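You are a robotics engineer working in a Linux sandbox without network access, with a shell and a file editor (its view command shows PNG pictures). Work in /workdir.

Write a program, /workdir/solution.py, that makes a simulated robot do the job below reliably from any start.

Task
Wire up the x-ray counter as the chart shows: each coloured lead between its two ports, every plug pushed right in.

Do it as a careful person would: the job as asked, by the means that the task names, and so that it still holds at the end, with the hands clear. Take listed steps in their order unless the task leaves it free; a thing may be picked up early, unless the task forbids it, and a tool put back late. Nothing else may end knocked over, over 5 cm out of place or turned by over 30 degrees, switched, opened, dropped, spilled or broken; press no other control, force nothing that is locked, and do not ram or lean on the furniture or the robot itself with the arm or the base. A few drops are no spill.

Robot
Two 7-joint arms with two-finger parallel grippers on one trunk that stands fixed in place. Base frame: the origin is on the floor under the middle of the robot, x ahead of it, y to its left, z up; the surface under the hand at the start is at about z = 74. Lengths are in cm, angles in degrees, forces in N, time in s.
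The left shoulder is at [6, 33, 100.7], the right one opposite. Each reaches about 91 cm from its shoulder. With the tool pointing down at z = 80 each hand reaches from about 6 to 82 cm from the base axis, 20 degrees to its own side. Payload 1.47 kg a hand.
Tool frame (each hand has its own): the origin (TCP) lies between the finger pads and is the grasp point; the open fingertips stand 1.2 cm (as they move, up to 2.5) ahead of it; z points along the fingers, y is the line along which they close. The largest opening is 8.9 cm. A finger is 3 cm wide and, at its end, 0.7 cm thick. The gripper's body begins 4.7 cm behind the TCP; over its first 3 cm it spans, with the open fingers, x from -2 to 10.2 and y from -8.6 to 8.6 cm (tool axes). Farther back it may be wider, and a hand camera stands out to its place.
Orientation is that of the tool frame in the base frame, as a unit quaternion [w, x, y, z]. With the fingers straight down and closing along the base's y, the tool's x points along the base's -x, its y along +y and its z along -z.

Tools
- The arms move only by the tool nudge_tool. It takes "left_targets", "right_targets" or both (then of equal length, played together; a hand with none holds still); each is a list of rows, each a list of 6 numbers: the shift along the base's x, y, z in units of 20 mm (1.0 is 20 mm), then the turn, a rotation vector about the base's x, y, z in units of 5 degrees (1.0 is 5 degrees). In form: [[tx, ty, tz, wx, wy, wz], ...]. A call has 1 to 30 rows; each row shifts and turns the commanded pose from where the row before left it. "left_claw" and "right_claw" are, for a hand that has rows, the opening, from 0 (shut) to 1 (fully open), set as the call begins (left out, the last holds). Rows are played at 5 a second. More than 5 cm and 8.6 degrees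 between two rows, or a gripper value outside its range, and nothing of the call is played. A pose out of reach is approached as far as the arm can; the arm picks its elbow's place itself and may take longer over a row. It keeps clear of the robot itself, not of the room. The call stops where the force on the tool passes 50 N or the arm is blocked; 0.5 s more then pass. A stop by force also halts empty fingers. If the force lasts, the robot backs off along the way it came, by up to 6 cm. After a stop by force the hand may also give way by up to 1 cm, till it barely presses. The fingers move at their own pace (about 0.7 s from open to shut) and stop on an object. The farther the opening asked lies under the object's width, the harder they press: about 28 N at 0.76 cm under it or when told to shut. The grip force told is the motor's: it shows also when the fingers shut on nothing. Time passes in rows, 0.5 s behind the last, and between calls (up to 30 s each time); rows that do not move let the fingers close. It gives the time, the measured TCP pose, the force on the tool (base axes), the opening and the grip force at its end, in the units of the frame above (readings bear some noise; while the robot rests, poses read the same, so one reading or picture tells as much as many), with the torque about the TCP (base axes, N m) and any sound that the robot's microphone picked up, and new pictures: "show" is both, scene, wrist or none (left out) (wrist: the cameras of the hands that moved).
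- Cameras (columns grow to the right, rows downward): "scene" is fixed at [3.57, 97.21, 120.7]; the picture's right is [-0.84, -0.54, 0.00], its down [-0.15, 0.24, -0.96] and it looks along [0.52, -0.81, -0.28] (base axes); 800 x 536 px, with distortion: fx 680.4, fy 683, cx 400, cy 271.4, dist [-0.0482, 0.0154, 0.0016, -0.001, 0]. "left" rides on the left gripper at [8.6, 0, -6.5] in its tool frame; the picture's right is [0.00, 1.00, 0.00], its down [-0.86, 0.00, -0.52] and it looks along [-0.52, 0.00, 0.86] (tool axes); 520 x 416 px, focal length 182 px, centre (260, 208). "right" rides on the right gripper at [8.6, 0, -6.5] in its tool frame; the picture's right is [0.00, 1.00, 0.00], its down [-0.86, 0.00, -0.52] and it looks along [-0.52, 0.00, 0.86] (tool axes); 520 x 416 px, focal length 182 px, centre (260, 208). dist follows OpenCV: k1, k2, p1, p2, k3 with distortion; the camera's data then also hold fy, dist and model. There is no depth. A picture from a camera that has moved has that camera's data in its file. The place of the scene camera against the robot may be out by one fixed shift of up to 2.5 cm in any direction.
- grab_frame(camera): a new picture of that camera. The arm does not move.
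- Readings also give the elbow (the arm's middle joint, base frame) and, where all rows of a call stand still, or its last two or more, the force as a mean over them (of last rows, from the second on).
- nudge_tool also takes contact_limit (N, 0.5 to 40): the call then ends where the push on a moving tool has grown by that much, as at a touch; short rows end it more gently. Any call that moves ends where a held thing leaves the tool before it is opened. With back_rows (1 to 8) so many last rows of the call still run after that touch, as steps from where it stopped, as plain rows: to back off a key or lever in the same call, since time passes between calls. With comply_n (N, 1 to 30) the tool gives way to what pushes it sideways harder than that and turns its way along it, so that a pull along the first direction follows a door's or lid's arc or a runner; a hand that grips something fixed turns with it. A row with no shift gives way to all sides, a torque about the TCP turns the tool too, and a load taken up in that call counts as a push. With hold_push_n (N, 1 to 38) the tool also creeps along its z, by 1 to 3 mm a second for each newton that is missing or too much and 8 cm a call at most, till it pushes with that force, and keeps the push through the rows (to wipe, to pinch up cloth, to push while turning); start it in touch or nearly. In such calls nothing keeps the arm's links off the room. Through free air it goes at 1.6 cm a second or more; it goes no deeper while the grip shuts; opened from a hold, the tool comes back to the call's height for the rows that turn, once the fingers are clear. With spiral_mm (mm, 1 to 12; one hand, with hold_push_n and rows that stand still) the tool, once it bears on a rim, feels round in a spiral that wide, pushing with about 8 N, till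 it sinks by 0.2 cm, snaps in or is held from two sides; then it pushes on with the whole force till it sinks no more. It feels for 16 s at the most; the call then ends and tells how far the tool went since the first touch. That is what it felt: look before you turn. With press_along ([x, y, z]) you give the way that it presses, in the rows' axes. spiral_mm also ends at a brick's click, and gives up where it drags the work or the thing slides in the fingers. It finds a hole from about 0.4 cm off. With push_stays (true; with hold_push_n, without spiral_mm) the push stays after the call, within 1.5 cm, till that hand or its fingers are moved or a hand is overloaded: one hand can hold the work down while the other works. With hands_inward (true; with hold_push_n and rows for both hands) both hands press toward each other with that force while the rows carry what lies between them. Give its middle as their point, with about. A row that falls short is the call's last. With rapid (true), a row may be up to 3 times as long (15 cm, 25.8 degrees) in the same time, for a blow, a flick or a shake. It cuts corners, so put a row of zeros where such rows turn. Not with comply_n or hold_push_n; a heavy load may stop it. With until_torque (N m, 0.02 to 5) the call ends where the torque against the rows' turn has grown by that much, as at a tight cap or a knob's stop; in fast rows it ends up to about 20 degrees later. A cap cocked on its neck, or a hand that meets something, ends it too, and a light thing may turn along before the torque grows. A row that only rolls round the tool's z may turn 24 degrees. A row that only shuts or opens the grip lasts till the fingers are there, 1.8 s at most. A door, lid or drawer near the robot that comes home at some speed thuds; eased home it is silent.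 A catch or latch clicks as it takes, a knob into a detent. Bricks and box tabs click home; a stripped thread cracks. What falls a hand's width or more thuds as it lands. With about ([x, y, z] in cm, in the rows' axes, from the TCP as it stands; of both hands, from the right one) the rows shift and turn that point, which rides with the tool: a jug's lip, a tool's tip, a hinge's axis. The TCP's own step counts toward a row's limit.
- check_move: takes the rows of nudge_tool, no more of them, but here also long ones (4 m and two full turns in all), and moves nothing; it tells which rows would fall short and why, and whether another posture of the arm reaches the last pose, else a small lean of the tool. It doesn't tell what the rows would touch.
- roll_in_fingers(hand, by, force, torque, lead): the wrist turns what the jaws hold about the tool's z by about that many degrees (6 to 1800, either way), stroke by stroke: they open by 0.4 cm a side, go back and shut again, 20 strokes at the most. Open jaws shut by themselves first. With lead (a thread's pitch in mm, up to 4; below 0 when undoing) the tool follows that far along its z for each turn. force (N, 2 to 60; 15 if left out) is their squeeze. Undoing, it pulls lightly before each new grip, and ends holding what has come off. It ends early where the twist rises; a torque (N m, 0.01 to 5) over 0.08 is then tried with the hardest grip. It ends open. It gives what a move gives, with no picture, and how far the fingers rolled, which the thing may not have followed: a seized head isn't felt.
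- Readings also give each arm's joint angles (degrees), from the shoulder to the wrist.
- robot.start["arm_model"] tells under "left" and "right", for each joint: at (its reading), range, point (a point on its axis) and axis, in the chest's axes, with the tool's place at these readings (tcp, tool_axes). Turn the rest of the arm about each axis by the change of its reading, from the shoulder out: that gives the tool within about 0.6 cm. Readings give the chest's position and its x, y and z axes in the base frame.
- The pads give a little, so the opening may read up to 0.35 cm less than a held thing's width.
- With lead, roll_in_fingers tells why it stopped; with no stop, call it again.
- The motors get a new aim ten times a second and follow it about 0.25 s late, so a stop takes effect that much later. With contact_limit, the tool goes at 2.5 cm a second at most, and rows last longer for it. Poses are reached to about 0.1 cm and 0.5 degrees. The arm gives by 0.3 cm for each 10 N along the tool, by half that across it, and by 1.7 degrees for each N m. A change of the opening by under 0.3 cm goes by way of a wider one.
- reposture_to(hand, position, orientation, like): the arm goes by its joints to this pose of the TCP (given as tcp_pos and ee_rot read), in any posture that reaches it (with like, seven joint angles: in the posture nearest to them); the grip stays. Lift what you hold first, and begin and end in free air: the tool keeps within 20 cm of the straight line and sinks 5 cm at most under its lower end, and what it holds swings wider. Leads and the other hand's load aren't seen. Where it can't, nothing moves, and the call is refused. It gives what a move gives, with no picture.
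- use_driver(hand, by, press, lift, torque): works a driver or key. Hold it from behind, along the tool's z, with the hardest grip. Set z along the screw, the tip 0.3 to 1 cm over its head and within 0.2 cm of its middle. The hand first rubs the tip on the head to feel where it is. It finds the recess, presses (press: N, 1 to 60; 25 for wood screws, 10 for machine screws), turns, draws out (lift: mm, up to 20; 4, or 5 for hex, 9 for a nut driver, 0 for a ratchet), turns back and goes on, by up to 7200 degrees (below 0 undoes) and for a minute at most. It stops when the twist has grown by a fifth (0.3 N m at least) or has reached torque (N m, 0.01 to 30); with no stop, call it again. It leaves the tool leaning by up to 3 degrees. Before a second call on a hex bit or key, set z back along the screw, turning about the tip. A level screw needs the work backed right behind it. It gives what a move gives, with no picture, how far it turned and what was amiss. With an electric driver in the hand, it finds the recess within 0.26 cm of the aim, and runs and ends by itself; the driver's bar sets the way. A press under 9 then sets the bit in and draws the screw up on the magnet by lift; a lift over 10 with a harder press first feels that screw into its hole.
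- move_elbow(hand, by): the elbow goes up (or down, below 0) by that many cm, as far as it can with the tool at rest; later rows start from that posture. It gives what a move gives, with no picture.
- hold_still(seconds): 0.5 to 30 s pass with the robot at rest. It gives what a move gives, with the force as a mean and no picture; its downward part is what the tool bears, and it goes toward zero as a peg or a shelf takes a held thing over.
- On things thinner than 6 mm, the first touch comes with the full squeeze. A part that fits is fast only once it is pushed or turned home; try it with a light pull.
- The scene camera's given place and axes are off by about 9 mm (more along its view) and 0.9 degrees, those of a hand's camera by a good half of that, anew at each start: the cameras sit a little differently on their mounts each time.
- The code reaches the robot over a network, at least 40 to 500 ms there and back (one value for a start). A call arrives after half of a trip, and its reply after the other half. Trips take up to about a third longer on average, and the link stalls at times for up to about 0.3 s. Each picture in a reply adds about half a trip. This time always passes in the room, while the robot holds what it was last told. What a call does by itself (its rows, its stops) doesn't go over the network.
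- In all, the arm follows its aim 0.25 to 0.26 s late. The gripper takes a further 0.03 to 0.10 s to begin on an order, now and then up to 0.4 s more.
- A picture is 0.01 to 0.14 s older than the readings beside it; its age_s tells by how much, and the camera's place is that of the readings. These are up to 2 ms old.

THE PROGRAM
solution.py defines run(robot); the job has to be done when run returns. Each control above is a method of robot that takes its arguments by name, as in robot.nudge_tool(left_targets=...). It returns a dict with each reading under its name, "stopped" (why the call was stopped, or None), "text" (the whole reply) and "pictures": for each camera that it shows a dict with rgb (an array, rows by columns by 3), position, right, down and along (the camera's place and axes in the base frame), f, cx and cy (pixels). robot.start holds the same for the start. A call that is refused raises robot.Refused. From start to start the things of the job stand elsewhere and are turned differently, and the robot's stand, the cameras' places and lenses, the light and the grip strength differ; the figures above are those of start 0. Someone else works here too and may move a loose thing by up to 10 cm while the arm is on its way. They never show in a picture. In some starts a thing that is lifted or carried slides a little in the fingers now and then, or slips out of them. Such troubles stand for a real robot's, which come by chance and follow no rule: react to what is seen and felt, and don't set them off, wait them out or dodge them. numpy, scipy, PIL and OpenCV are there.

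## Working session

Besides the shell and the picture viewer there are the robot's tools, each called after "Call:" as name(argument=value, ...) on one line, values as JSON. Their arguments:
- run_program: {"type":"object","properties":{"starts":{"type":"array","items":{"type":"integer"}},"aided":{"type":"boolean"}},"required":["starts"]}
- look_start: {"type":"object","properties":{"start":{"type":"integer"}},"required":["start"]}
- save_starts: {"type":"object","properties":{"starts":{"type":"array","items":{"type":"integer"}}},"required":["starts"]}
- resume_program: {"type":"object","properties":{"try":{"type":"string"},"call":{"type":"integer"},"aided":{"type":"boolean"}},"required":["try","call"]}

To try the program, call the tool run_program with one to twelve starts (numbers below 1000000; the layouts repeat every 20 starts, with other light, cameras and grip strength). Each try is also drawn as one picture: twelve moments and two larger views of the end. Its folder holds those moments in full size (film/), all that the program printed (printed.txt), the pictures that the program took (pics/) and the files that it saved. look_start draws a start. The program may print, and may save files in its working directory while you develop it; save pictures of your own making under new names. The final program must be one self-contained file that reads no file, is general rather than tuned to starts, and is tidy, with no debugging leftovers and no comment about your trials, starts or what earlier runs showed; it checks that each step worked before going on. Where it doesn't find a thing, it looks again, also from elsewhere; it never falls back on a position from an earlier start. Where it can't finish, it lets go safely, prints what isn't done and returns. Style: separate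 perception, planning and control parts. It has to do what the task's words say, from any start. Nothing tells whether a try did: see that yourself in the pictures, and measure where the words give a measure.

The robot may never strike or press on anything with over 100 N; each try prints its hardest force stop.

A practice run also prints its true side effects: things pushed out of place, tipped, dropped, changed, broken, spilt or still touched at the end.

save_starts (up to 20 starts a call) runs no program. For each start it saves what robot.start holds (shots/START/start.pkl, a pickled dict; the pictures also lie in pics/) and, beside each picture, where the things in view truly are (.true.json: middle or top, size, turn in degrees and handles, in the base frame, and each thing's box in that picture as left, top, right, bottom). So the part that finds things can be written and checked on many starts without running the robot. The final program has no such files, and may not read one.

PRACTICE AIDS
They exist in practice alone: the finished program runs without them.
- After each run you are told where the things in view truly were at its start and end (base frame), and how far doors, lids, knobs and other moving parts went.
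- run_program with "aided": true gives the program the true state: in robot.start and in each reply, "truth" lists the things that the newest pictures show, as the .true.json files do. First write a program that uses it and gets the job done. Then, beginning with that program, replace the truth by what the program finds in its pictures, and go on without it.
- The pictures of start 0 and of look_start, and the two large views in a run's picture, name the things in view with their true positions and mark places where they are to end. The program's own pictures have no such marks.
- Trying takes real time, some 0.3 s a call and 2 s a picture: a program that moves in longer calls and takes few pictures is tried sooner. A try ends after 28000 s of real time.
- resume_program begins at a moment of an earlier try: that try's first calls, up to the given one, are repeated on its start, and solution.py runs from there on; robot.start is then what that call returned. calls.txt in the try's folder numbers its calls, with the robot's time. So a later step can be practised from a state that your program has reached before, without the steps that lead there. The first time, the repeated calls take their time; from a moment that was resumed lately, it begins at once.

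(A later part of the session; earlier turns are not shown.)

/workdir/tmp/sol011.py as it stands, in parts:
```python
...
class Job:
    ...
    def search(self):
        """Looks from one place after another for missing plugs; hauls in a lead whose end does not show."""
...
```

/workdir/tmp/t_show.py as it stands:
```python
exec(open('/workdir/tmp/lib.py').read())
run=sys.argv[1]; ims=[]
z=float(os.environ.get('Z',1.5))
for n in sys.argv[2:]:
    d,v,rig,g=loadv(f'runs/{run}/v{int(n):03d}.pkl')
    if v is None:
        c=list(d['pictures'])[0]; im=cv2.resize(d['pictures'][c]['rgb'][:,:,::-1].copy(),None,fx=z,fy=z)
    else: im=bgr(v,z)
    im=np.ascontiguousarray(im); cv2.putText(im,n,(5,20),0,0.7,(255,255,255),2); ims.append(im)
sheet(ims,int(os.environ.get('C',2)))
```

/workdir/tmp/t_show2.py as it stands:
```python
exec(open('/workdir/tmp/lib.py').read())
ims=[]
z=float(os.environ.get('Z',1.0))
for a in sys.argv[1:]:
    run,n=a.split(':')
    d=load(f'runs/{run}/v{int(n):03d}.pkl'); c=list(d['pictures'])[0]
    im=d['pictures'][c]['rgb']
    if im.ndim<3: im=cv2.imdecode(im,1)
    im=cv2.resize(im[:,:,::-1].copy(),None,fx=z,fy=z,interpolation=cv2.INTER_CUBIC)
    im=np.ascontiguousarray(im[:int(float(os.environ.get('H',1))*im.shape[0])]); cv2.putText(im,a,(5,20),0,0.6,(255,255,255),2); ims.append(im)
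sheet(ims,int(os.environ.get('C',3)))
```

```bash
cd /workdir; awk '/===== connect red DETECTOR HV left y50.3/{f=1} f' runs/011_start25/log.txt | grep -v -e plug_gap -e find_unit -e "find_loose" | cut -c1-150 | sed -e 's/ q\[.*\]\( \|$\)/ /' | head -90
```

```text
===== connect red DETECTOR HV left y50.3
  235 t 711.4 r n11 p[-11.87 -24.69  22.94] a[-36.   -0.   -0.3] F[-0.1 -0.4 -0.1] w2.49 g0 ey-32   
  236 t 714.0 l n 8 p[-9.92 56.98 10.48] a[91.9 -0.  -0.2] F[ 0.3  0.2 -0.2] w2.48 g0 ey35  PIC 236 
  237 t 716.7 l n 5 p[-2.08 57.21 10.48] a[92.6 -0.2  0. ] F[ 0.4 -0.  -0. ] w2.48 g0 ey38  PIC 237 
# fit_plug red flat=False (-9.51,49.98,-0.21) y92 p-2.7 [0.95 0.95] T[ 0.01 -0.04  0.06] tilt 86
# plan_grasp none
!! pick_up HITCH there is no room to grasp the red plug
!! connect HITCH there is no room to grasp the red plug
===== recover 
  238 t 722.0 l n17 p[-10.49  13.07  21.09] a[ 0.  22.   0.2] F[-0.  -0.3  0.1] w2.48 g0 ey33  PIC 238 
# port_shift COUNTER GATE [ 0.14 -0.03  0.  ]
  239 t 725.6 l n12 p[-5.99 46.46 21.14] a[36.9 -9.8 -0.1] F[ 0.1  0.4 -0.3] w2.48 g0 ey34  PIC 239 
===== haul red
  240 t 729.0 l n 4 p[-8.15 46.33 21.23] a[36.9 -9.8 -0.1] F[-0.3 -0.2 -0. ] w2.48 g0 ey34  PIC 240 
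# plan_haul red n34 end [-9.4  48.21 -0.1 ] (-9.37,41.53,2.57) y-87 p0.0 -> (-11.00,41.53,3.10) y-90 p0.0
  241 t 734.2 l n13 p[-9.38 41.3   7.43] a[93.1 -0.3 -0.2] F[ 0.6  0.1 -0.7] w1.96 g0 ey33  PIC 241 
# plan_haul red n20 end [-9.4  48.21 -0.1 ] (-9.53,41.55,2.57) y-87 p0.0 -> (-11.00,41.55,3.10) y-90 p0.0
  242 t 736.6 l n 4 p[-9.45 41.38 10.53] a[93.1 -0.3 -0.2] F[0.1 0.6 0.2] w1.96 g0 ey33   
  243 t 738.4 l n 5 p[-9.44 41.6   7.62] a[92.6  0.2  0.2] F[ 0.1  0.1 -0.3] w1.96 g0 ey33   
  244 t 741.8 l n13 p[-9.55 41.69  2.52] a[92.9 -0.2  0.2] F[0.1 0.  0.3] w1.96 g0 ey34 {'contact_limit': 4.0}  
  245 t 743.1 l n 2 p[-9.55 41.68  2.52] a[92.8 -0.1  0.2] F[-0.2  0.1  0.2] w0.33 g28 ey34   
  246 t 749.3 l n20 p[-11.08  41.47   3.22] a[90.2  0.1 -0.4] F[ 0.   0.2 -0.2] w0.33 g28 ey34 {'contact_limit': 5.0}
  247 t 750.7 l n 2 p[-11.08  41.47   3.22] a[90.2 -0.  -0.3] F[-0.   0.1 -0. ] w2.05 g0 ey34   
  248 t 752.9 l n 6 p[-10.93  41.36  10.42] a[90.2  0.1 -0.4] F[-0.1 -0.1  0.2] w2.05 g0 ey32   
  249 t 755.9 l n11 p[-6.01 46.49 21.15] a[ 37.  -10.2   0.3] F[0.2 0.2 0.1] w2.05 g0 ey34  PIC 249 
===== connect red DETECTOR HV left y49.6
  250 t 760.7 l n12 p[-11.78  56.43  10.54] a[94.5  0.1 -0.1] F[ 0.2  0.2 -0.1] w2.50 g0 ey35  PIC 250 
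  251 t 763.6 l n 6 p[-2.65 56.92 10.55] a[94.   0.1 -0.1] F[0.8 0.1 0.1] w2.50 g0 ey37  PIC 251 
# fit_plug red flat=False (-11.26,49.56,-0.25) y94 p-6.5 [0.95 0.95] T[ 0.04 -0.02  0.08] tilt 83
# plan_grasp open 2.0 sb 3.20 h 2.70 tilt 16.0 bite 0.13 roll 0 cost 2.00
  252 t 767.4 l n10 p[-11.21  47.18   5.81] a[93.9  9.3  0. ] F[ 0.1  0.4 -0.1] w2.03 g0 ey34  PIC 252 
# fit_plug red flat=False (-11.24,49.59,-0.18) y93 p-4.7 [0.95 0.95 0.91] T[ 0.03 -0.04  0.02] tilt 83
# plan_grasp open 2.0 sb 3.20 h 2.53 tilt 6.0 bite 0.11 roll 0 cost 2.44
  253 t 770.2 l n 5 p[-11.04  46.63   3.98] a[93.1  1.5  0.3] F[0.2 0.2 0.2] w2.03 g0 ey34   
  254 t 772.4 l n 7 p[-11.1   46.61   2.62] a[93.1  1.3 -0.4] F[ 0.1  0.1 -0. ] w2.03 g0 ey35 {'contact_limit': 4.0} 
  255 t 773.8 l n 2 p[-11.1   46.61   2.62] a[93.1  1.3 -0.2] F[ 0.1  0.  -0.1] w1.35 g28 ey35   
  256 t 775.4 l n 4 p[-11.03  46.62   4.57] a[93.5  1.1 -0. ] F[ 0.  -0.  -0.1] w1.35 g28 ey35   
===== put_down 49.6
# plan_resting_place (-12.50,49.60,-0.10) y93 p0.0
  257 t 778.5 l n 5 p[-11.05  46.68  10.43] a[93.5  1.2  0. ] F[-0.4 -0.2  0.3] w1.35 g28 ey33   
  258 t 780.7 l n 7 p[-12.25  46.42   3.99] a[93.1  6.   0.2] F[ 0.2 -0.  -0.5] w1.35 g27 ey34   
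  259 t 782.8 l n 8 p[-12.3   46.4    2.67] a[93.1  6.   0. ] F[ 0.6 -0.7 -0.2] w1.35 g28 ey35 {'contact_limit': 3.0
  260 t 784.2 l n 2 p[-12.3   46.4    2.67] a[93.1  6.   0. ] F[-0.2  0.   0.2] w1.95 g0 ey35   
  261 t 786.3 l n 6 p[-12.33  46.36  10.67] a[93.1  6.   0. ] F[-0.2  0.   0.1] w1.95 g0 ey33   
  262 t 789.6 l n12 p[-6.05 46.41 21.01] a[37.1 -9.8 -0.1] F[-0.3 -0.1  0.2] w1.95 g0 ey35  PIC 262 
===== haul red
  263 t 793.0 l n 4 p[-8.16 46.3  21.33] a[ 37.  -10.4   0.1] F[-0.2 -0.1 -0.3] w1.95 g0 ey35  PIC 263 
# plan_haul red n33 end [-12.43  47.73  -0.1 ] (-12.21,45.85,2.57) y-85 p0.0 -> (-11.00,46.82,3.10) y-90 p0.0
  264 t 798.2 l n14 p[-12.18  45.96   7.44] a[94.9 -0.   0. ] F[ 0.5  0.  -0. ] w1.95 g0 ey34  PIC 264 
# plan_haul red n17 end [-12.43  47.73  -0.1 ] (-12.31,45.76,2.57) y-85 p0.0 -> (-11.00,46.80,3.10) y-90 p0.0
  265 t 800.4 l n 4 p[-12.22  46.    10.47] a[94.8 -0.   0. ] F[-0.4 -0.1 -0. ] w1.95 g0 ey33   
  266 t 802.2 l n 5 p[-12.31  45.8    7.47] a[95.3  0.1 -0.1] F[ 0.3  0.1 -0.2] w1.95 g0 ey34   
  267 t 805.4 l n12 p[-12.22  45.68   2.74] a[94.8  0.1 -0.1] F[ 0.4  0.1 -0.1] w1.95 g0 ey34 {'contact_limit': 4.0}
  268 t 806.7 l n 2 p[-12.22  45.68   2.75] a[94.8  0.1 -0.1] F[-0.  -0.1  0.2] w1.33 g28 ey34   
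!! haul HITCH the fingers did not shut on the red cable alone
===== recover 
  269 t 808.1 l n 2 p[-12.23  45.68   2.75] a[94.8  0.1 -0.1] F[-0.1  0.2  0.1] w2.01 g0 ey34   
  270 t 810.2 l n 6 p[-12.27  45.62  10.55] a[94.8  0.1 -0.1] F[-0.   0.   0.3] w2.01 g0 ey33   
  271 t 814.5 l n17 p[-10.58  13.27  21.02] a[ 0.3 21.9  0.3] F[-0.2 -0.2  0.2] w2.01 g0 ey36  PIC 271 
# port_shift COUNTER GATE [0.14 0.03 0.  ]
  272 t 818.1 l n12 p[-5.94 46.16 21.08] a[36.9 -9.8 -0.1] F[ 0.1  0.2 -0.1] w2.01 g0 ey35  PIC 272 
===== connect red DETECTOR HV left y49.5
  273 t 822.8 l n12 p[-13.3  56.3  10.7] a[95.8 -0.1 -0.1] F[0.3 0.4 0. ] w2.46 g0 ey36  PIC 273 
  274 t 825.7 l n 6 p[-4.26 57.43 10.52] a[96.8  0.3  0.1] F[ 0.4 -0.1  0.1] w2.46 g0 ey36  PIC 274 
# fit_plug red flat=False (-12.59,49.44,-0.23) y96 p-7.7 [0.95 0.95] T[ 0.05 -0.    0.04] tilt 82
# plan_grasp open 2.5 sb 3.20 h 2.59 tilt 16.0 bite 0.24 roll -0 cost 1.47
  275 t 829.6 l n10 p[-12.42  47.03   5.86] a[96.5  8.  -0.1] F[ 0.2 -0.1 -0.3] w2.46 g0 ey35  PIC 275 
# fit_plug red flat=False (-12.56,49.48,-0.14) y95 p-5.1 [0.94 0.94 0.9 ] T[ 0.04 -0.04 -0.02] tilt 82
# plan_grasp open 2.5 sb 3.20 h 2.69 tilt 16.0 bite 0.14 roll 0 cost 1.75
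  276 t 832.3 l n 4 p[-12.24  46.62   3.93] a[95.  10.9  0. ] F[0.6 0.1 0.1] w2.46 g0 ey35   
  277 t 834.2 l n 6 p[-12.23  46.45   2.89] a[95.5 10.9 -0. ] F[ 0.2 -0.2  0.1] w2.46 g0 ey35 {'contact_limit': 4.0}
  278 t 835.6 l n 2 p[-11.85  46.41   3.58] a[95.3 10.9 -0.4] F[-1.8 -0.8  3.9] w0.00 g0 ey35   ['stopped in row 2 (
  279 t 841.6 l n 2 p[-11.86  46.44   3.64] a[95.3 10.8 -0.4] F[-0.  0. -0.] w0.00 g0 ey35   
  280 t 843.1 l n 4 p[-12.31  46.74   4.72] a[95.4 11.1  0.2] F[-0.4 -0.1  0.3] w0.00 g0 ey34   
!! pick_up HITCH the fingers did not shut on the red plug alone
!! connect HITCH the fingers did not shut on the red plug alone
===== recover 
  281 t 849.1 l n 2 p[-12.31  46.74   4.71] a[95.4 11.1  0.2] F[ 0.1 -0.1  0. ] w0.00 g0 ey34   
  282 t 851.0 l n 5 p[-12.32  46.75  10.63] a[95.4 11.1  0.2] F[-0.2 -0.3  0.3] w0.00 g0 ey34   
  283 t 855.3 l n17 p[-10.39  12.89  20.97] a[ 0.3 22.1 -0.2] F[-0.2 -0.2 -0.1] w0.00 g0 ey38  PIC 283 
# port_shift COUNTER GATE [ 0.12 -0.02  0.  ]
  284 t 858.9 l n12 p[-6.13 46.39 21.17] a[ 36.6 -10.2  -0.2] F[-0.   0.2  0.1] w0.00 g0 ey36  PIC 284 
===== connect green DETECTOR SIGNAL left y50.4
  285 t 863.6 l n11 p[-17.43  57.27  10.58] a[93.7 -0.2  0. ] F[-0.2  0.1 -0. ] w0.00 g0 ey36  PIC 285 
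  286 t 866.5 l n 6 p[-8.65 57.79 10.43] a[93.2 -0.1  0.1] F[ 0.4  0.  -0.1] w0.00 g0 ey36  PIC 286 
# fit_plug green flat=False (-17.14,50.40,-0.08) y93 p-1.9 [0.92 0.92] T[-0.01 -0.04  0.01] tilt 85
# fit_plug green flat=True (-17.15,50.40,-0.10) y93 p0.0 [0.92 0.91] T[ 0.   -0.05  0.08] tilt 85
# plan_grasp open 2.0 sb 2.60 h 2.20 tilt 16.0 bite 0.63 roll 0 cost -2.51
  287 t 870.5 l n10 p[-17.03  47.76   5.02] a[92.8 16.1 -0.1] F[-0.2  0.1 -0.4] w0.00 g0 ey35  PIC 287 
# fit_plug green flat=False (-17.17,50.38,-0.20) y93 p-4.8 [0.92 0.91 0.87] T[ 0.   -0.04  0.05] tilt 85
```

```bash
cd /workdir; grep -E "^  (27[7-9]|28[0-9]|29[0-9]) " runs/011_start25/log.txt | sed -e 's/ q\[[^]]*\]//' | cut -c1-420; awk '/^  300 /{f=1} f' runs/011_start25/log.txt | grep -E "^ +[0-9]+ t" | awk '{for(i=1;i<=NF;i++) if($i ~ /^w[0-9]/) printf "%s ", $i}' | cut -c1-900; Z=1.2 python tmp/t_show.py 011_start25 275 283 285 287
```

```text
  277 t 834.2 l n 6 p[-12.23  46.45   2.89] a[95.5 10.9 -0. ] F[ 0.2 -0.2  0.1] w2.46 g0 ey35 {'contact_limit': 4.0}  
  278 t 835.6 l n 2 p[-11.85  46.41   3.58] a[95.3 10.9 -0.4] F[-1.8 -0.8  3.9] w0.00 g0 ey35   ['stopped in row 2 (left hand): the force on the tool passed its limit at 50 N (the readings are from after the stop); the commanded pose is now the measured one']
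  279 t 841.6 l n 2 p[-11.86  46.44   3.64] a[95.3 10.8 -0.4] F[-0.  0. -0.] w0.00 g0 ey35   
  280 t 843.1 l n 4 p[-12.31  46.74   4.72] a[95.4 11.1  0.2] F[-0.4 -0.1  0.3] w0.00 g0 ey34   
  281 t 849.1 l n 2 p[-12.31  46.74   4.71] a[95.4 11.1  0.2] F[ 0.1 -0.1  0. ] w0.00 g0 ey34   
  282 t 851.0 l n 5 p[-12.32  46.75  10.63] a[95.4 11.1  0.2] F[-0.2 -0.3  0.3] w0.00 g0 ey34   
  283 t 855.3 l n17 p[-10.39  12.89  20.97] a[ 0.3 22.1 -0.2] F[-0.2 -0.2 -0.1] w0.00 g0 ey38  PIC 283 
  284 t 858.9 l n12 p[-6.13 46.39 21.17] a[ 36.6 -10.2  -0.2] F[-0.   0.2  0.1] w0.00 g0 ey36  PIC 284 
  285 t 863.6 l n11 p[-17.43  57.27  10.58] a[93.7 -0.2  0. ] F[-0.2  0.1 -0. ] w0.00 g0 ey36  PIC 285 
  286 t 866.5 l n 6 p[-8.65 57.79 10.43] a[93.2 -0.1  0.1] F[ 0.4  0.  -0.1] w0.00 g0 ey36  PIC 286 
  287 t 870.5 l n10 p[-17.03  47.76   5.02] a[92.8 16.1 -0.1] F[-0.2  0.1 -0.4] w0.00 g0 ey35  PIC 287 
  288 t 873.0 l n 4 p[-16.93  48.08   3.57] a[93.3 11.3  0.1] F[-0.  -0.   0.2] w0.00 g0 ey35   
  289 t 875.1 l n 7 p[-17.05  47.89   2.25] a[93.8 11.4  0.1] F[ 0.1  0.  -0. ] w0.00 g0 ey35 {'contact_limit': 4.0}  
  290 t 881.1 l n 2 p[-17.05  47.89   2.26] a[93.8 11.4  0.1] F[ 0.1 -0.1 -0. ] w0.00 g0 ey35   
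  291 t 887.0 l n 2 p[-17.05  47.89   2.26] a[93.8 11.4  0.1] F[ 0.  -0.1 -0.1] w0.00 g0 ey35   
  292 t 888.6 l n 4 p[-17.07  48.17   4.21] a[93.2 11.  -0.2] F[ 0.   0.3 -0. ] w0.00 g0 ey36   
  293 t 889.8 l n 2 p[-17.07  48.17   4.2 ] a[93.2 11.  -0.2] F[-0.   0.1  0. ] w0.00 g0 ey36   
  294 t 891.9 l n 6 p[-16.9   48.16  10.56] a[93.2 11.  -0.2] F[0.2 0.2 0.3] w0.00 g0 ey36   
  295 t 896.1 l n16 p[-10.46  12.96  21.12] a[ 0.5 22.   0. ] F[-0.3 -0.2  0.1] w0.00 g0 ey39  PIC 295 
  296 t 899.7 l n12 p[-6.41 46.4  21.09] a[37.  -9.8 -0.2] F[-0.3  0.6 -0.2] w0.00 g0 ey37  PIC 296 
  297 t 904.4 l n11 p[-17.25  57.17  10.76] a[92.9  0.   0.3] F[-0.1  0.2 -0.2] w0.00 g0 ey37  PIC 297 
  298 t 907.1 l n 6 p[-8.41 57.73 10.28] a[93.3  0.1 -0.1] F[ 0.6  0.2 -0.1] w0.00 g0 ey36  PIC 298 
  299 t 911.3 l n10 p[-17.18  48.34   5.5 ] a[93.3 10.8 -0.2] F[ 0.3  0.  -0.4] w0.00 g0 ey36  PIC 299 
w0.00 w0.00 w0.00 w0.00 w0.00 w0.00 w0.00 w0.00 w0.00 w0.00 w0.00 w0.00 w0.00 w0.00 w0.00 w0.00 w0.00 w0.00 w0.00 w0.00 w0.00 w0.00 w0.00 w0.00 w0.00 w0.00 w0.00 w0.00 w0.00 w0.00 w0.00 w0.00 w0.00 w0.00 w0.00 w0.00 w0.00 w0.00 w0.00 w0.00 w0.00 w0.00 w0.00 w0.00 w0.00 w0.00 w0.00 w0.00 w0.00 w0.00 w0.00 w0.00 w0.00 w0.00 w0.00 w0.00 w0.00 w0.00 w0.00 w0.00 w0.00 w0.00 w0.00 w0.00 w0.00 w0.00 w0.00 w0.00 w0.00 w0.00 w0.00 w0.00 w0.00 w0.00 w0.00 w0.00 w0.00 w0.00 w0.00 w0.00 w0.00 w0.00 w0.00 w0.00 w0.00 w0.00 w0.00 w0.00 w0.00 w0.00 w0.00 w0.00 w0.00 w0.00 w0.00 w0.00 w0.00 w0.00 w0.00 w0.00 w0.00 w0.00 w0.00 w0.00 w0.00 w0.00 w0.00 w0.00 w0.00 w0.00 w0.00 w0.00 w0.00 w0.00 w0.00 w0.00 w0.00 w0.00 w0.00 w0.00 w0.00 w0.00 w0.00 w0.00 w0.00 w0.00 w0.00 w0.00 w0.00 w0.00 w0.00 w0.00 w0.00 w0.00 w0.00 w0.00 w0.00 w0.00 w0.00 w0.00 w0.00 w0.00 w0.00 w0.00 w0.00 w0.00 w0.00 w0.00 w0.00 w0.00 
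```

View /workdir/tmp/a.png

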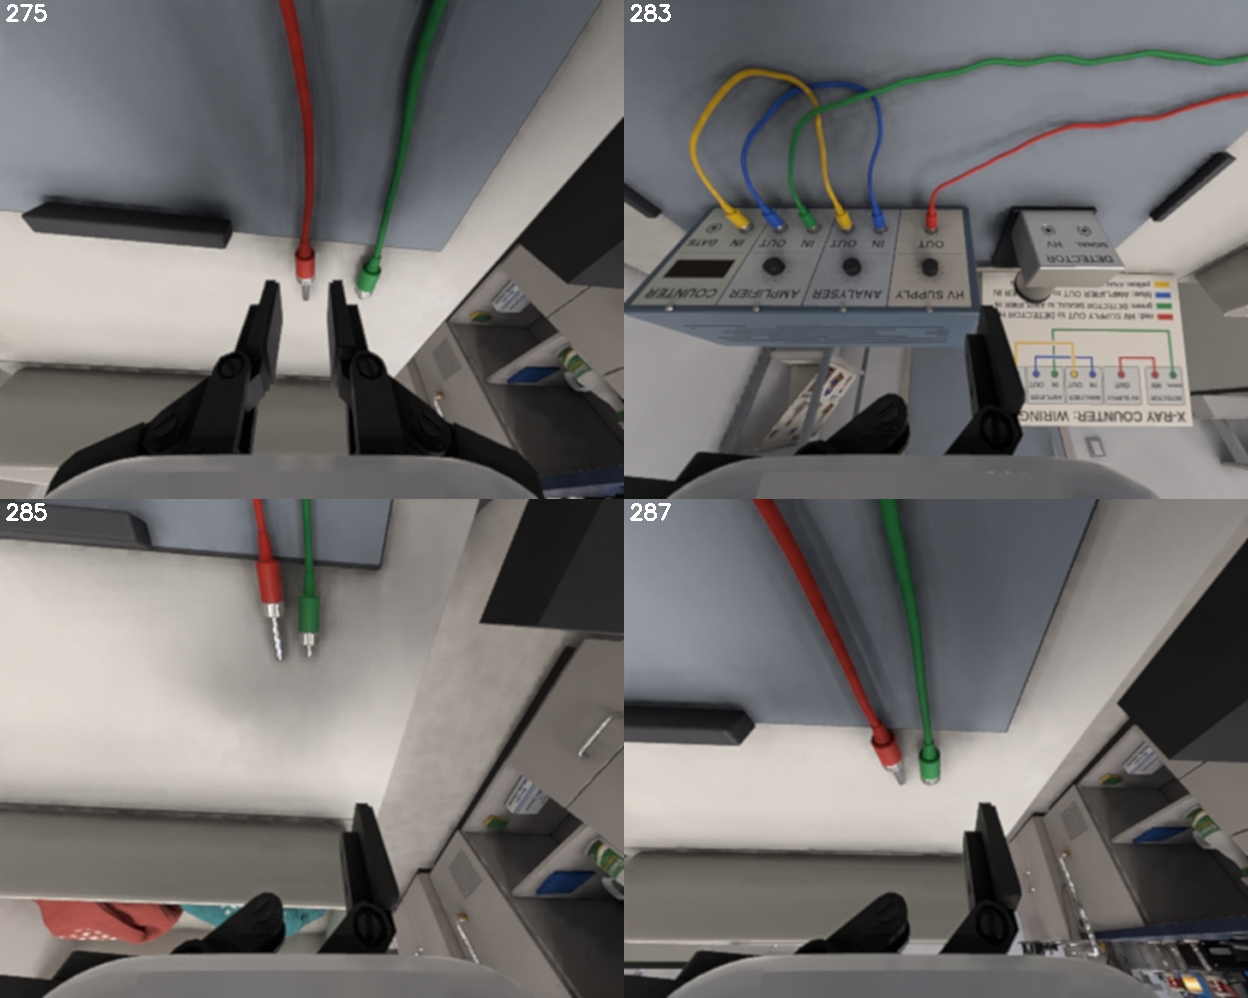

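```bash
cd /workdir; cat > tmp/ctx.py <<'EOF'
import sys,re
def clean(l): return re.sub(r' q\[[^]]*\]','',l.rstrip())[:int(__import__('os').environ.get('W',190))]
pat=sys.argv[1]; before=int(sys.argv[2])
for run in sys.argv[3:]:
    L=[l for l in open(f'/workdir/runs/{run}/log.txt') if not re.match(r'# (plug_gap|find_|calibrate|read_chart|plan_swing)',l)]
    last=-9
    for i,l in enumerate(L):
        if l.startswith('!!') and re.search(pat,l):
            if i-last>2:
                head=[x for x in L[:i] if x.startswith('=====')][-1]
                print('-----',run,head.strip())
                for x in L[max(0,i-before):i+1]: print(clean(x))
            last=i
EOF
python tmp/ctx.py "slid" 9 011_start22 011_start25 011_start27 011_start33 011_start36 | grep -v -E "^ +[0-9]+ t.*(n 4|n 5)" | cut -c1-150
```

```text
----- 011_start22 ===== connect yellow ANALYSER OUT left y22.0
  167 t 490.1 l n 3 p[-11.59  19.7    4.61] a[92.8  8.6  0.1] F[-0.1  0.   0.2] w2.52 g0 ey30
  168 t 491.4 l n 3 p[-11.77  19.81   4.51] a[92.7  8.8 -0.4] F[ 0.1 -0.4 -0. ] w2.52 g0 ey30
  169 t 493.5 l n 7 p[-11.54  19.65   3.28] a[92.6  8.6  0.1] F[ 0.2 -0.2  0.3] w2.52 g0 ey30 {'contact_limit': 4.0}
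  170 t 495.8 l n 2 p[-11.51  19.62   3.2 ] a[92.6  8.6  0.1] F[0.1 0.1 0.1] w1.35 g28 ey30
  173 t 505.1 l n24 p[-5.59  2.1   7.24] a[-0.2 16.1 -0.3] F[ 0.4 -0.1 -0. ] w1.40 g28 ey26  PIC 173
        truth-believed [-0.12  0.01  0.56] tilt 98 believed pitch 0.2
# sits_as_gripped False d 0.01 -0.04 -11.0 px 5.8 agree 0.94
!! connect HITCH the yellow plug has slid in the fingers
----- 011_start22 ===== connect red HV SUPPLY OUT right y10.1
  256 t 752.0 r n 3 p[-17.58  10.17   4.5 ] a[-180.6    9.4   -0.1] F[0.5 0.2 0.4] w2.47 g0 ey-25
  257 t 753.3 r n 3 p[-17.79  10.2    4.37] a[-180.6    9.9    0. ] F[-0.3  0.   0.4] w2.47 g0 ey-25
  258 t 755.1 r n 6 p[-17.58  10.21   3.34] a[-180.6    9.9    0.2] F[ 0.  -0.7  2.2] w2.47 g0 ey-25 {'contact_limit': 4.0}
  259 t 756.6 r n 2 p[-17.59  10.24   3.36] a[-180.6    9.3    0. ] F[-0.1 -0.5  3.1] w1.33 g28 ey-25
  262 t 769.7 r n40 p[-7.52 12.52  7.33] a[-0.4 15.5  0.3] F[-0.4  0.2 -0. ] w1.33 g29 ey-26  PIC 262
        truth-believed [-0.19  0.01 -0.02] tilt 97 believed pitch -0.1
# sits_as_gripped False d -0.25 0.20 -1.6 px -3.6 agree 0.94
!! connect HITCH the red plug has slid in the fingers
----- 011_start22 ===== connect red HV SUPPLY OUT right y9.3
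# plan_grasp open 2.5 sb 2.60 h 2.20 tilt 16.0 bite 0.63 roll -0 cost -2.89
  285 t 841.0 r n 7 p[-13.27  11.9    2.98] a[-108.1   16.3   -0. ] F[-0.1  0.1  0. ] w2.50 g0 ey-20 {'contact_limit': 4.0}
  286 t 842.2 r n 2 p[-13.26  11.9    3.  ] a[-108.1   16.3   -0. ] F[ 0.2 -0.   0.3] w1.32 g28 ey-20
  289 t 851.8 r n26 p[-7.47 12.87  7.35] a[ 0.2 16.3 -0.1] F[-0.4 -0.2 -0.4] w1.32 g28 ey-25  PIC 289
        truth-believed [ 0.5   0.06 -0.04] tilt 89 believed pitch 0.0
# sits_as_gripped False d 0.40 -0.13 1.6 px 3.5 agree 0.95
!! connect HITCH the red plug has slid in the fingers
----- 011_start25 ===== connect blue AMPLIFIER OUT right y-8.7
# plan_grasp open 2.0 sb 2.60 h 2.46 tilt 32.0 bite 0.48 roll 5 cost -1.41
   79 t 260.8 r n 7 p[-6.33 -6.07  3.15] a[-88.3  31.7   4.6] F[ 0.2 -0.1 -0.3] w1.96 g0 ey-23 {'contact_limit': 4.0}
   80 t 262.1 r n 2 p[-6.35 -6.08  3.16] a[-88.2  31.5   5.1] F[ 0.1  0.2 -0.2] w1.37 g28 ey-23
   83 t 271.5 r n23 p[-5.58 -6.36  7.5 ] a[-0.  31.5 -0.1] F[ 0.1 -0.2 -0.2] w1.37 g28 ey-30  PIC 083
        truth-believed [0.02 0.03 0.1 ] tilt 91 believed pitch -0.1
# sits_as_gripped False d -0.39 0.04 6.2 px -3.9 agree 0.00
!! connect HITCH the blue plug has slid in the fingers
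----- 011_start25 ===== connect yellow ANALYSER OUT left y19.9
# plan_grasp open 2.5 sb 2.60 h 2.20 tilt 16.0 bite 0.63 roll -0 cost -0.52
  144 t 460.5 l n 6 p[-12.98  17.26   2.79] a[89.3 16.3 -0.2] F[ 0.2  0.1 -0.1] w2.48 g0 ey28 {'contact_limit': 4.0}
  145 t 462.1 l n 2 p[-12.99  17.25   2.82] a[89.2 15.9 -0.4] F[ 0.1 -0.2  0.1] w1.42 g28 ey28
  148 t 471.4 l n23 p[-5.7   2.1   7.13] a[ 0.5 16.  -0.1] F[ 0.2 -0.  -0. ] w1.42 g28 ey25  PIC 148
        truth-believed [0.32 0.03 0.07] tilt 86 believed pitch 0.1
# sits_as_gripped False d 0.58 -0.10 3.4 px 3.6 agree 0.93
!! connect HITCH the yellow plug has slid in the fingers
----- 011_start27 ===== connect blue AMPLIFIER OUT right y-8.4
   78 t 238.4 r n 3 p[-6.7  -5.8   4.48] a[-86.9  31.9   4.8] F[ 0.   0.1 -0.3] w1.99 g0 ey-27
   79 t 240.4 r n 7 p[-6.58 -5.88  3.2 ] a[-86.6  31.9   5.3] F[-0.2 -0.2  0.3] w1.99 g0 ey-26 {'contact_limit': 4.0}
   80 t 241.6 r n 2 p[-6.58 -5.88  3.19] a[-86.4  32.3   5.3] F[ 0.2 -0.  -0.1] w1.41 g22 ey-26
   83 t 250.4 r n23 p[-5.49 -6.33  7.51] a[ 2.8 32.1  0.3] F[-0.  -0.1 -0.4] w1.41 g22 ey-31  PIC 083
        truth-believed [ 0.03 -0.    0.02] tilt 90 believed pitch -0.2
# sits_as_gripped False d 0.35 -0.08 12.4 px -2.5 agree 0.90
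!! connect HITCH the blue plug has slid in the fingers
----- 011_start27 ===== connect red HV SUPPLY OUT right y10.9
# plan_grasp open 2.5 sb 2.60 h 2.20 tilt 16.0 bite 0.63 roll 0 cost 0.20
  271 t 738.8 r n 7 p[-16.99  13.58   2.97] a[-95.1  16.3   0.1] F[-0.1  0.1  0. ] w2.52 g0 ey-21 {'contact_limit': 4.0}
  272 t 740.2 r n 2 p[-16.99  13.58   2.97] a[-95.1  16.3   0.1] F[-0.  0.  0.] w1.36 g22 ey-21
  275 t 749.3 r n25 p[-7.6  12.67  7.34] a[ 3.1 16.5 -0.1] F[ 0.4  0.2 -0.6] w1.42 g22 ey-26  PIC 275
        truth-believed [ 0.06 -0.03  0.35] tilt 88 believed pitch 0.2
# sits_as_gripped False d 0.32 -0.39 2.9 px 6.4 agree 0.93
!! connect HITCH the red plug has slid in the fingers
----- 011_start33 ===== connect blue AMPLIFIER OUT right y-8.5
# plan_grasp open 2.0 sb 2.60 h 2.46 tilt 32.0 bite 0.48 roll 5 cost -1.41
   78 t 235.3 r n 7 p[-6.51 -6.01  3.23] a[-88.8  31.9   5.2] F[ 0.1 -0.1 -0. ] w1.98 g0 ey-27 {'contact_limit': 4.0}
   79 t 236.5 r n 2 p[-6.45 -5.97  3.24] a[-88.8  31.9   5.2] F[ 0.1 -0.1  0.1] w1.36 g28 ey-27
   82 t 245.1 r n23 p[-5.52 -6.16  7.46] a[ 0.3 31.8  0.2] F[ 0.  -0.2 -0.3] w1.36 g28 ey-31  PIC 082
        truth-believed [ 0.09 -0.02 -0.03] tilt 90 believed pitch -0.2
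# sits_as_gripped False d 0.38 -0.09 12.2 px -2.3 agree 0.00
!! connect HITCH the blue plug has slid in the fingers
----- 011_start33 ===== connect yellow ANALYSER OUT left y20.2
# plan_grasp open 2.5 sb 2.60 h 2.20 tilt 16.0 bite 0.63 roll 0 cost 1.23
  134 t 389.5 l n 3 p[-13.39  17.6    4.18] a[88.1 15.8  0.3] F[-0.1 -0.3  0. ] w2.45 g0 ey24
  135 t 391.5 l n 7 p[-13.42  17.72   2.94] a[87.7 16.1 -0.2] F[ 0.2  0.4 -0.1] w2.45 g0 ey24 {'contact_limit': 4.0}
  136 t 397.2 l n 2 p[-13.37  17.66   3.1 ] a[87.5 16.1 -0.1] F[-1.2  0.   3.5] w1.55 g28 ey24
  139 t 405.8 l n23 p[-5.71  2.13  7.41] a[ 0.2 16.   0.1] F[-0.2 -0.4 -0.1] w0.34 g28 ey21  PIC 139
        truth-believed [  3.18 -12.76  -0.03] tilt 91 believed pitch -0.1
!! connect HITCH the yellow plug has slid in the fingers
----- 011_start33 ===== connect green DETECTOR SIGNAL left y27.8
  531 t1255.5 l n 3 p[-12.68  26.65   4.14] a[152.4  15.8  -0.2] F[-0.2 -0.2 -0.2] w1.94 g0 ey33
  532 t1257.2 l n 7 p[-12.75  26.63   3.18] a[152.4  15.8  -0.2] F[-0.2 -0.2  1. ] w2.00 g0 ey33 {'contact_limit': 4.0}  ['stopped in row 6 (left hand
  533 t1258.4 l n 2 p[-12.74  26.64   3.18] a[152.4  15.8  -0.2] F[-0.   0.3  0.4] w1.37 g28 ey33
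  536 t1269.9 l n34 p[-5.51 32.25  7.59] a[ 0.  16.   0.2] F[ 0.  -0.1 -0.1] w1.37 g28 ey31  PIC 536
        truth-believed [ 0.    0.03 -0.04] tilt 90 believed pitch 0.2
# sits_as_gripped False d -0.46 0.08 -8.1 px -0.9 agree 0.81
!! connect HITCH the green plug has slid in the fingers
----- 011_start36 ===== connect blue AMPLIFIER OUT right y-8.6
   78 t 243.8 r n 3 p[-6.68 -6.03  4.49] a[-89.3  32.1   4.7] F[-0.3  0.1 -0.1] w1.97 g0 ey-25
   79 t 245.8 r n 7 p[-6.59 -6.1   3.03] a[-89.4  32.2   5.5] F[0.  0.1 1. ] w1.97 g0 ey-24 {'contact_limit': 4.0}  ['stopped in row 7 (right hand): T
   80 t 247.0 r n 2 p[-6.6  -6.1   3.04] a[-89.4  32.3   5.4] F[-0.1 -0.1  0.5] w1.40 g28 ey-24
   83 t 255.9 r n23 p[-5.47 -6.32  7.43] a[ 0.5 32.2  0.3] F[ 0.  -0.4 -0.4] w1.40 g28 ey-31  PIC 083
        truth-believed [ 0.01  0.03 -0.01] tilt 90 believed pitch -0.1
# sits_as_gripped False d 0.15 -0.13 14.7 px -2.4 agree 0.91
!! connect HITCH the blue plug has slid in the fingers
```

```bash
cd /workdir; W=150 python tmp/ctx.py "shut on the yellow" 11 011_start20 011_start22 011_start25 | grep -v -E "^ +[0-9]+ t.*(n 3|n 4|n 5|n 6) .*ey[0-9]+ *$"; for s in 20 21 22 24 25 26 27 29 31 33 36 38; do awk '/===== connect yellow ANALYSER OUT/{f=1} f&&/PIC/{print FILENAME, $1; exit}' runs/011_start$s/log.txt; done | sed -e 's#runs/##' -e 's#/log.txt #:#' > tmp/l.txt; Z=0.8 C=4 python tmp/t_show2.py $(cat tmp/l.txt)
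```

```text
----- 011_start20 ===== connect yellow ANALYSER OUT left y20.1
# fit_plug yellow flat=True (-13.17,20.18,0.70) y89 p0.0 [0.93 0.93] T[0.01 0.03 0.01] tilt 90
# plan_grasp open 2.5 sb 2.00 h 2.61 tilt 16.0 bite 0.22 roll 0 cost 1.52
  110 t 317.8 l n10 p[-13.15  18.17   6.28] a[90.4 16.2  0.2] F[ 0.2  0.  -0.4] w2.49 g0 ey28  PIC 110
# fit_plug yellow flat=False (-13.16,20.19,0.73) y89 p0.7 [0.93 0.94 0.93] T[-0.    0.02  0.01] tilt 90
# fit_plug yellow flat=True (-13.17,20.19,0.70) y90 p0.0 [0.93 0.94 0.93] T[0.   0.02 0.01] tilt 90
# plan_grasp open 2.5 sb 2.60 h 2.61 tilt 16.0 bite 0.22 roll 0 cost 1.46
  112 t 322.6 l n 7 p[-13.14  17.54   3.29] a[91.  15.6  0. ] F[0.3 0.1 0.2] w2.49 g0 ey27 {'contact_limit': 4.0}
  113 t 323.7 l n 2 p[-12.99  17.29   3.77] a[91.  15.6 -0.5] F[-0.3 -0.4  6.3] w0.00 g22 ey27
  114 t 325.3 l n 2 p[-12.99  17.31   3.81] a[91.  15.6 -0.5] F[-0.   0.2  0.1] w2.48 g0 ey27
!! pick_up HITCH the fingers did not shut on the yellow plug alone
----- 011_start22 ===== connect yellow ANALYSER OUT left y20.5
# fit_plug yellow flat=True (-12.39,20.50,0.70) y91 p0.0 [0.94 0.94] T[ 0.01 -0.   -0.01] tilt 90
# plan_grasp open 2.5 sb 2.60 h 2.61 tilt 16.0 bite 0.22 roll 0 cost 1.34
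  131 t 382.4 l n10 p[-12.21  18.03   6.46] a[91.  16.1 -0.1] F[0. 0. 0.] w2.52 g0 ey29  PIC 131
# fit_plug yellow flat=False (-12.40,20.50,0.71) y91 p0.8 [0.94 0.94 0.93] T[ 0.01 -0.   -0.01] tilt 90
# fit_plug yellow flat=True (-12.40,20.49,0.70) y91 p0.0 [0.94 0.94 0.93] T[ 0.01  0.   -0.01] tilt 90
# plan_grasp open 2.5 sb 2.60 h 2.61 tilt 16.0 bite 0.22 roll 0 cost 1.34
  133 t 387.2 l n 7 p[-12.3   17.74   3.38] a[91.4 16.1 -0.2] F[-0.1 -0.1  0.7] w2.52 g0 ey28 {'contact_limit': 4.0}
  134 t 388.6 l n 2 p[-12.13  17.54   3.77] a[91.3 15.9 -0.5] F[-0.2 -0.2  4.8] w0.02 g22 ey29
  135 t 390.3 l n 2 p[-12.14  17.55   3.8 ] a[91.3 15.9 -0.5] F[-0.3 -0.1  0.4] w2.50 g0 ey29
!! pick_up HITCH the fingers did not shut on the yellow plug alone
----- 011_start25 ===== connect yellow ANALYSER OUT left y20.0
# plan_grasp open 2.5 sb 2.60 h 2.20 tilt 16.0 bite 0.63 roll 0 cost -0.03
  130 t 416.1 l n10 p[-13.52  17.28   5.83] a[90.6 15.7  0. ] F[ 0.3 -0.1 -0. ] w2.45 g0 ey30  PIC 130
# fit_plug yellow flat=False (-13.36,19.98,0.66) y90 p0.4 [0.94 0.93 0.94] T[-0.01 -0.02  0.03] tilt 90
# fit_plug yellow flat=True (-13.35,19.97,0.70) y90 p0.0 [0.94 0.93 0.94] T[-0.02 -0.01 -0.02] tilt 90
# plan_grasp open 2.5 sb 2.60 h 2.20 tilt 16.0 bite 0.63 roll 0 cost 0.03
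  133 t 422.3 l n 7 p[-13.31  17.43   2.91] a[90.7 15.9  0.3] F[-0.2  0.1 -0.2] w2.48 g0 ey29 {'contact_limit': 4.0}
  134 t 428.3 l n 2 p[-13.31  17.42   2.94] a[90.6 15.8  0.2] F[-0.2  0.   1. ] w1.56 g28 ey29
  135 t 430.0 l n 2 p[-13.33  17.41   2.83] a[90.6 15.8  0.2] F[-0.2 -0.2  0.4] w2.48 g0 ey28
!! pick_up HITCH the fingers did not shut on the yellow plug alone
```

View /workdir/tmp/a.png

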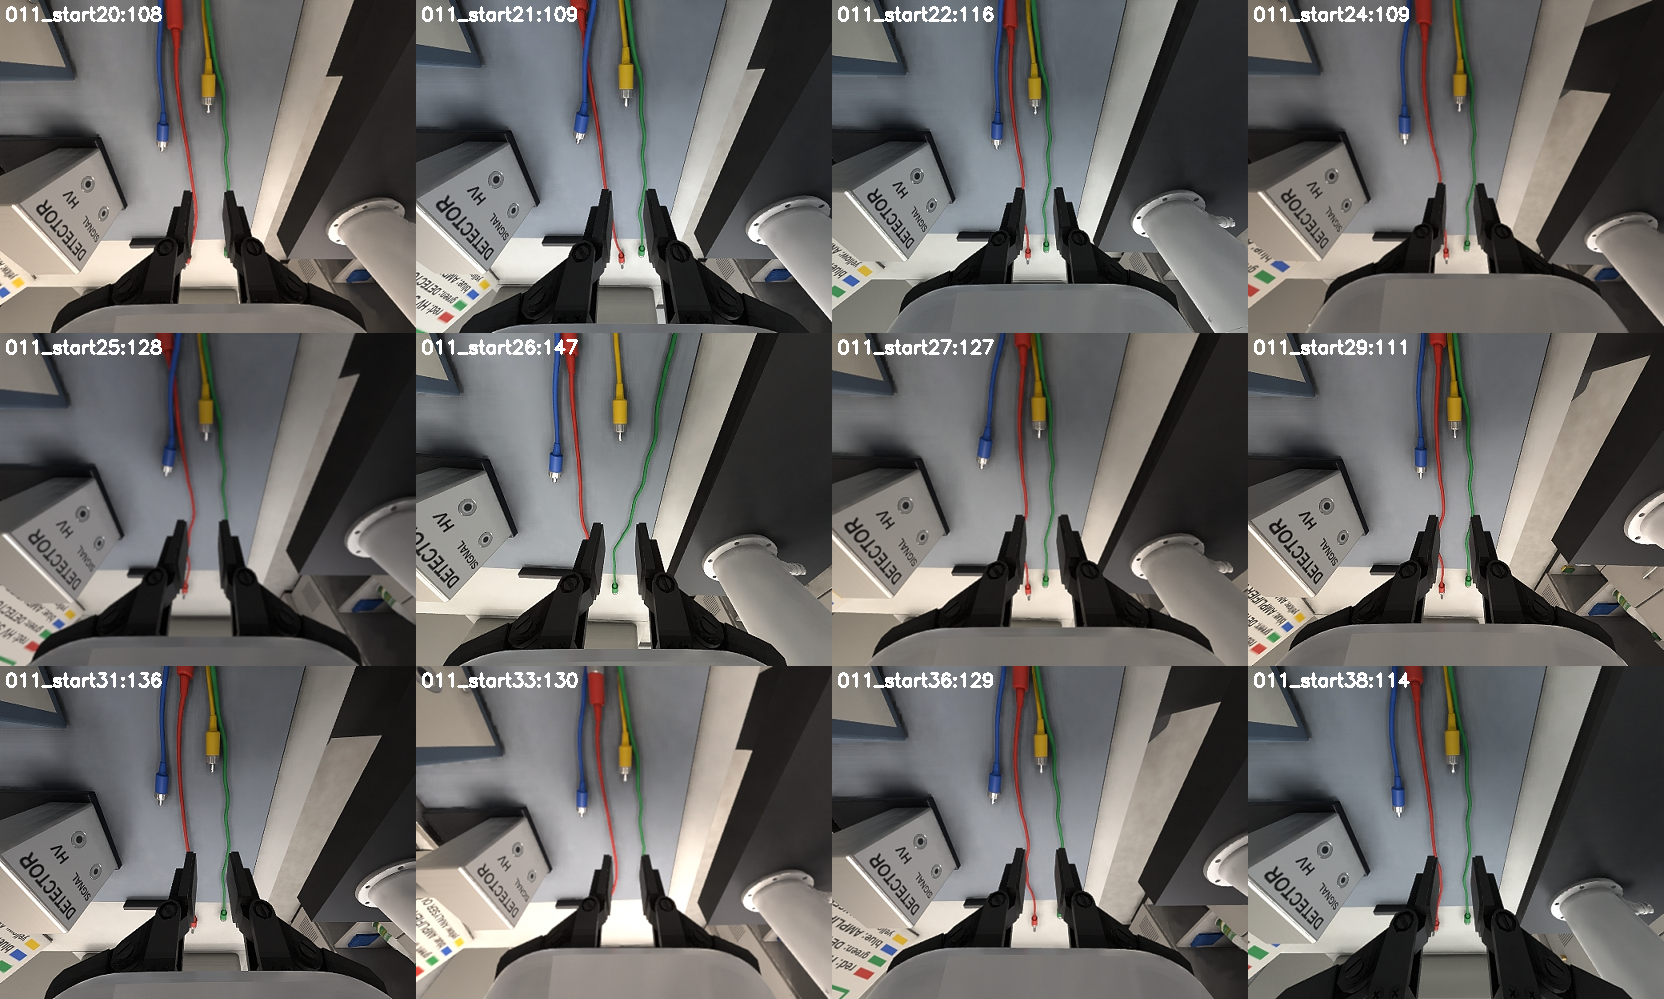

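```bash
cd /workdir; W=215 python tmp/ctx.py "left the tool|passed its limit" 7 011_start22 011_start27 011_start31 011_start38 | sed -e 's/the held thing left the tool.*/LEFT TOOL/' | grep -v -E "^ +[0-9]+ t.*(n 3|n 4|n 5|n 6) .*ey-?[0-9]+ *$"
```

```text
----- 011_start22 ===== put_down 9.4
# sits_as_gripped False d 0.40 -0.13 1.6 px 3.5 agree 0.95
!! connect HITCH the red plug has slid in the fingers
===== recover
===== put_down 9.4
# plan_resting_place (-14.50,9.36,0.70) y-108 p0.0
  291 t 860.6 r n26 p[-13.74  12.     4.73] a[-107.9   16.7    0.1] F[ 1.2  1.6 -1.3] w0.03 g23 ey-20   ['stopped in row 26 (right hand): LEFT TOOL
!! put_down HITCH the right hand was stopped in row 26 (right hand): LEFT TOOL
----- 011_start27 ===== connect yellow ANALYSER OUT left y20.6
  150 t 432.2 l n13 p[-3.43  2.22  7.31] a[ 2.9 16.  -0.1] F[ 0.7 -0.8 -0.9] w1.39 g22 ey25 {'contact_limit': 4.0}  ['stopped in row 9 (left hand): TOUCH']
  151 t 435.2 l n12 p[-2.07  2.11  7.45] a[ 2.5 14.6  0.7] F[-14.2   2.5   0.1] w1.39 g21 ey25 {'hold_push_n': 20.0}  ['heard: snap']
  154 t 439.6 l n 2 p[-2.11  1.98  7.6 ] a[ 2.7 16.  -0. ] F[-3.5 -1.1 -0.5] w2.46 g0 ey25
  155 t 441.2 l n 6 p[-2.79  2.45  9.57] a[ 2.5 15.1 -0.1] F[ -0.1  -1.8 -19. ] w2.49 g0 ey26   ['stopped in row 6 (left hand): the force on the tool passed its limit at 50 N (the readings are from after the stop); 
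!! connect HITCH the left hand was stopped in row 6 (left hand): the force on the tool passed its limit at 50 N (the readings are from after the stop)
----- 011_start27 ===== connect green DETECTOR SIGNAL left y49.6
  299 t 815.7 l n10 p[-15.16  47.34   5.92] a[93.3 11.9 -0. ] F[ 0.  -0.1 -0.2] w2.51 g0 ey29  PIC 299
# fit_plug green flat=False (-15.28,49.51,-0.12) y91 p-6.8 [0.92 0.93 0.9 ] T[0.03 0.   0.05] tilt 83
# plan_grasp open 2.5 sb 3.20 h 2.55 tilt 16.0 bite 0.29 roll 0 cost 1.32
  301 t 820.3 l n 7 p[-15.22  46.56   2.73] a[93.7  9.3  0.2] F[-0.2  0.1  1.2] w2.51 g0 ey30 {'contact_limit': 4.0}  ['stopped in row 7 (left hand): TOUCH']
  302 t 821.5 l n 2 p[-15.21  46.56   2.75] a[93.7  9.3  0.2] F[ 0.1 -0.   0.5] w1.26 g22 ey30
  303 t 822.7 l n 5 p[-15.39  46.8    3.72] a[93.8  9.3  0.2] F[-0.4  0.2 -0.1] w0.03 g17 ey30   ['stopped in row 3 (left hand): LEFT TOOL
!! pick_up HITCH the left hand was stopped in row 3 (left hand): LEFT TOOL
----- 011_start27 ===== put_down 6.9
  397 t1060.8 r n 7 p[-8.49  9.46  3.3 ] a[-61.2  15.8  -0.1] F[0.  0.6 0.9] w2.01 g0 ey-23 {'contact_limit': 4.0}  ['stopped in row 5 (right hand): TOUCH']
  398 t1062.0 r n 2 p[-8.52  9.45  3.35] a[-61.3  16.    0.1] F[-1.5 -0.9  1.7] w1.34 g22 ey-23
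===== put_down 6.9
# plan_resting_place (-7.00,9.93,0.70) y-65 p0.0
  400 t1066.4 r n 5 p[-8.5   9.5  10.56] a[-61.9  16.    0.2] F[-0.7 -0.8  0.6] w0.00 g17 ey-25   ['stopped in row 5 (right hand): LEFT TOOL
!! put_down HITCH the right hand was stopped in row 5 (right hand): LEFT TOOL
----- 011_start31 ===== put_down -8.5
   78 t 249.4 r n 7 p[-6.03 -5.96  3.21] a[-86.8  16.1  17. ] F[-0.1  0.3  0. ] w1.94 g0 ey-27 {'contact_limit': 4.0}
   79 t 250.6 r n 2 p[-6.02 -5.95  3.25] a[-87.   16.1  17. ] F[ 0.7 -0.2  0.8] w1.26 g28 ey-27
===== put_down -8.5
# plan_resting_place (-7.00,-8.50,0.70) y-87 p0.0
   81 t 255.2 r n 5 p[-6.5  -6.09 10.56] a[-87.   16.1  16.9] F[-1.5  0.   1.1] w0.00 g23 ey-29   ['stopped in row 5 (right hand): LEFT TOOL
!! put_down HITCH the right hand was stopped in row 5 (right hand): LEFT TOOL
----- 011_start38 ===== put_down 54.7
  173 t 494.4 l n 6 p[-10.13  47.56   2.69] a[83.6  9.7  0.2] F[-0.1 -0.3 -0.1] w2.48 g0 ey31 {'contact_limit': 4.0}
  174 t 495.6 l n 2 p[-10.12  47.55   2.69] a[83.6  9.7  0.2] F[0.2 0.2 0.1] w1.37 g28 ey31
===== put_down 54.7
# plan_resting_place (-10.00,54.73,-0.10) y84 p0.0
  177 t 501.8 l n 8 p[-10.28  52.21  10.37] a[83.9 15.2 -0.1] F[ 0.2 -0.4  1. ] w0.01 g22 ey29   ['heard: thud', 'stopped in row 5 (left hand): LEFT TOOL
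!! put_down HITCH the left hand was stopped in row 5 (left hand): LEFT TOOL
```

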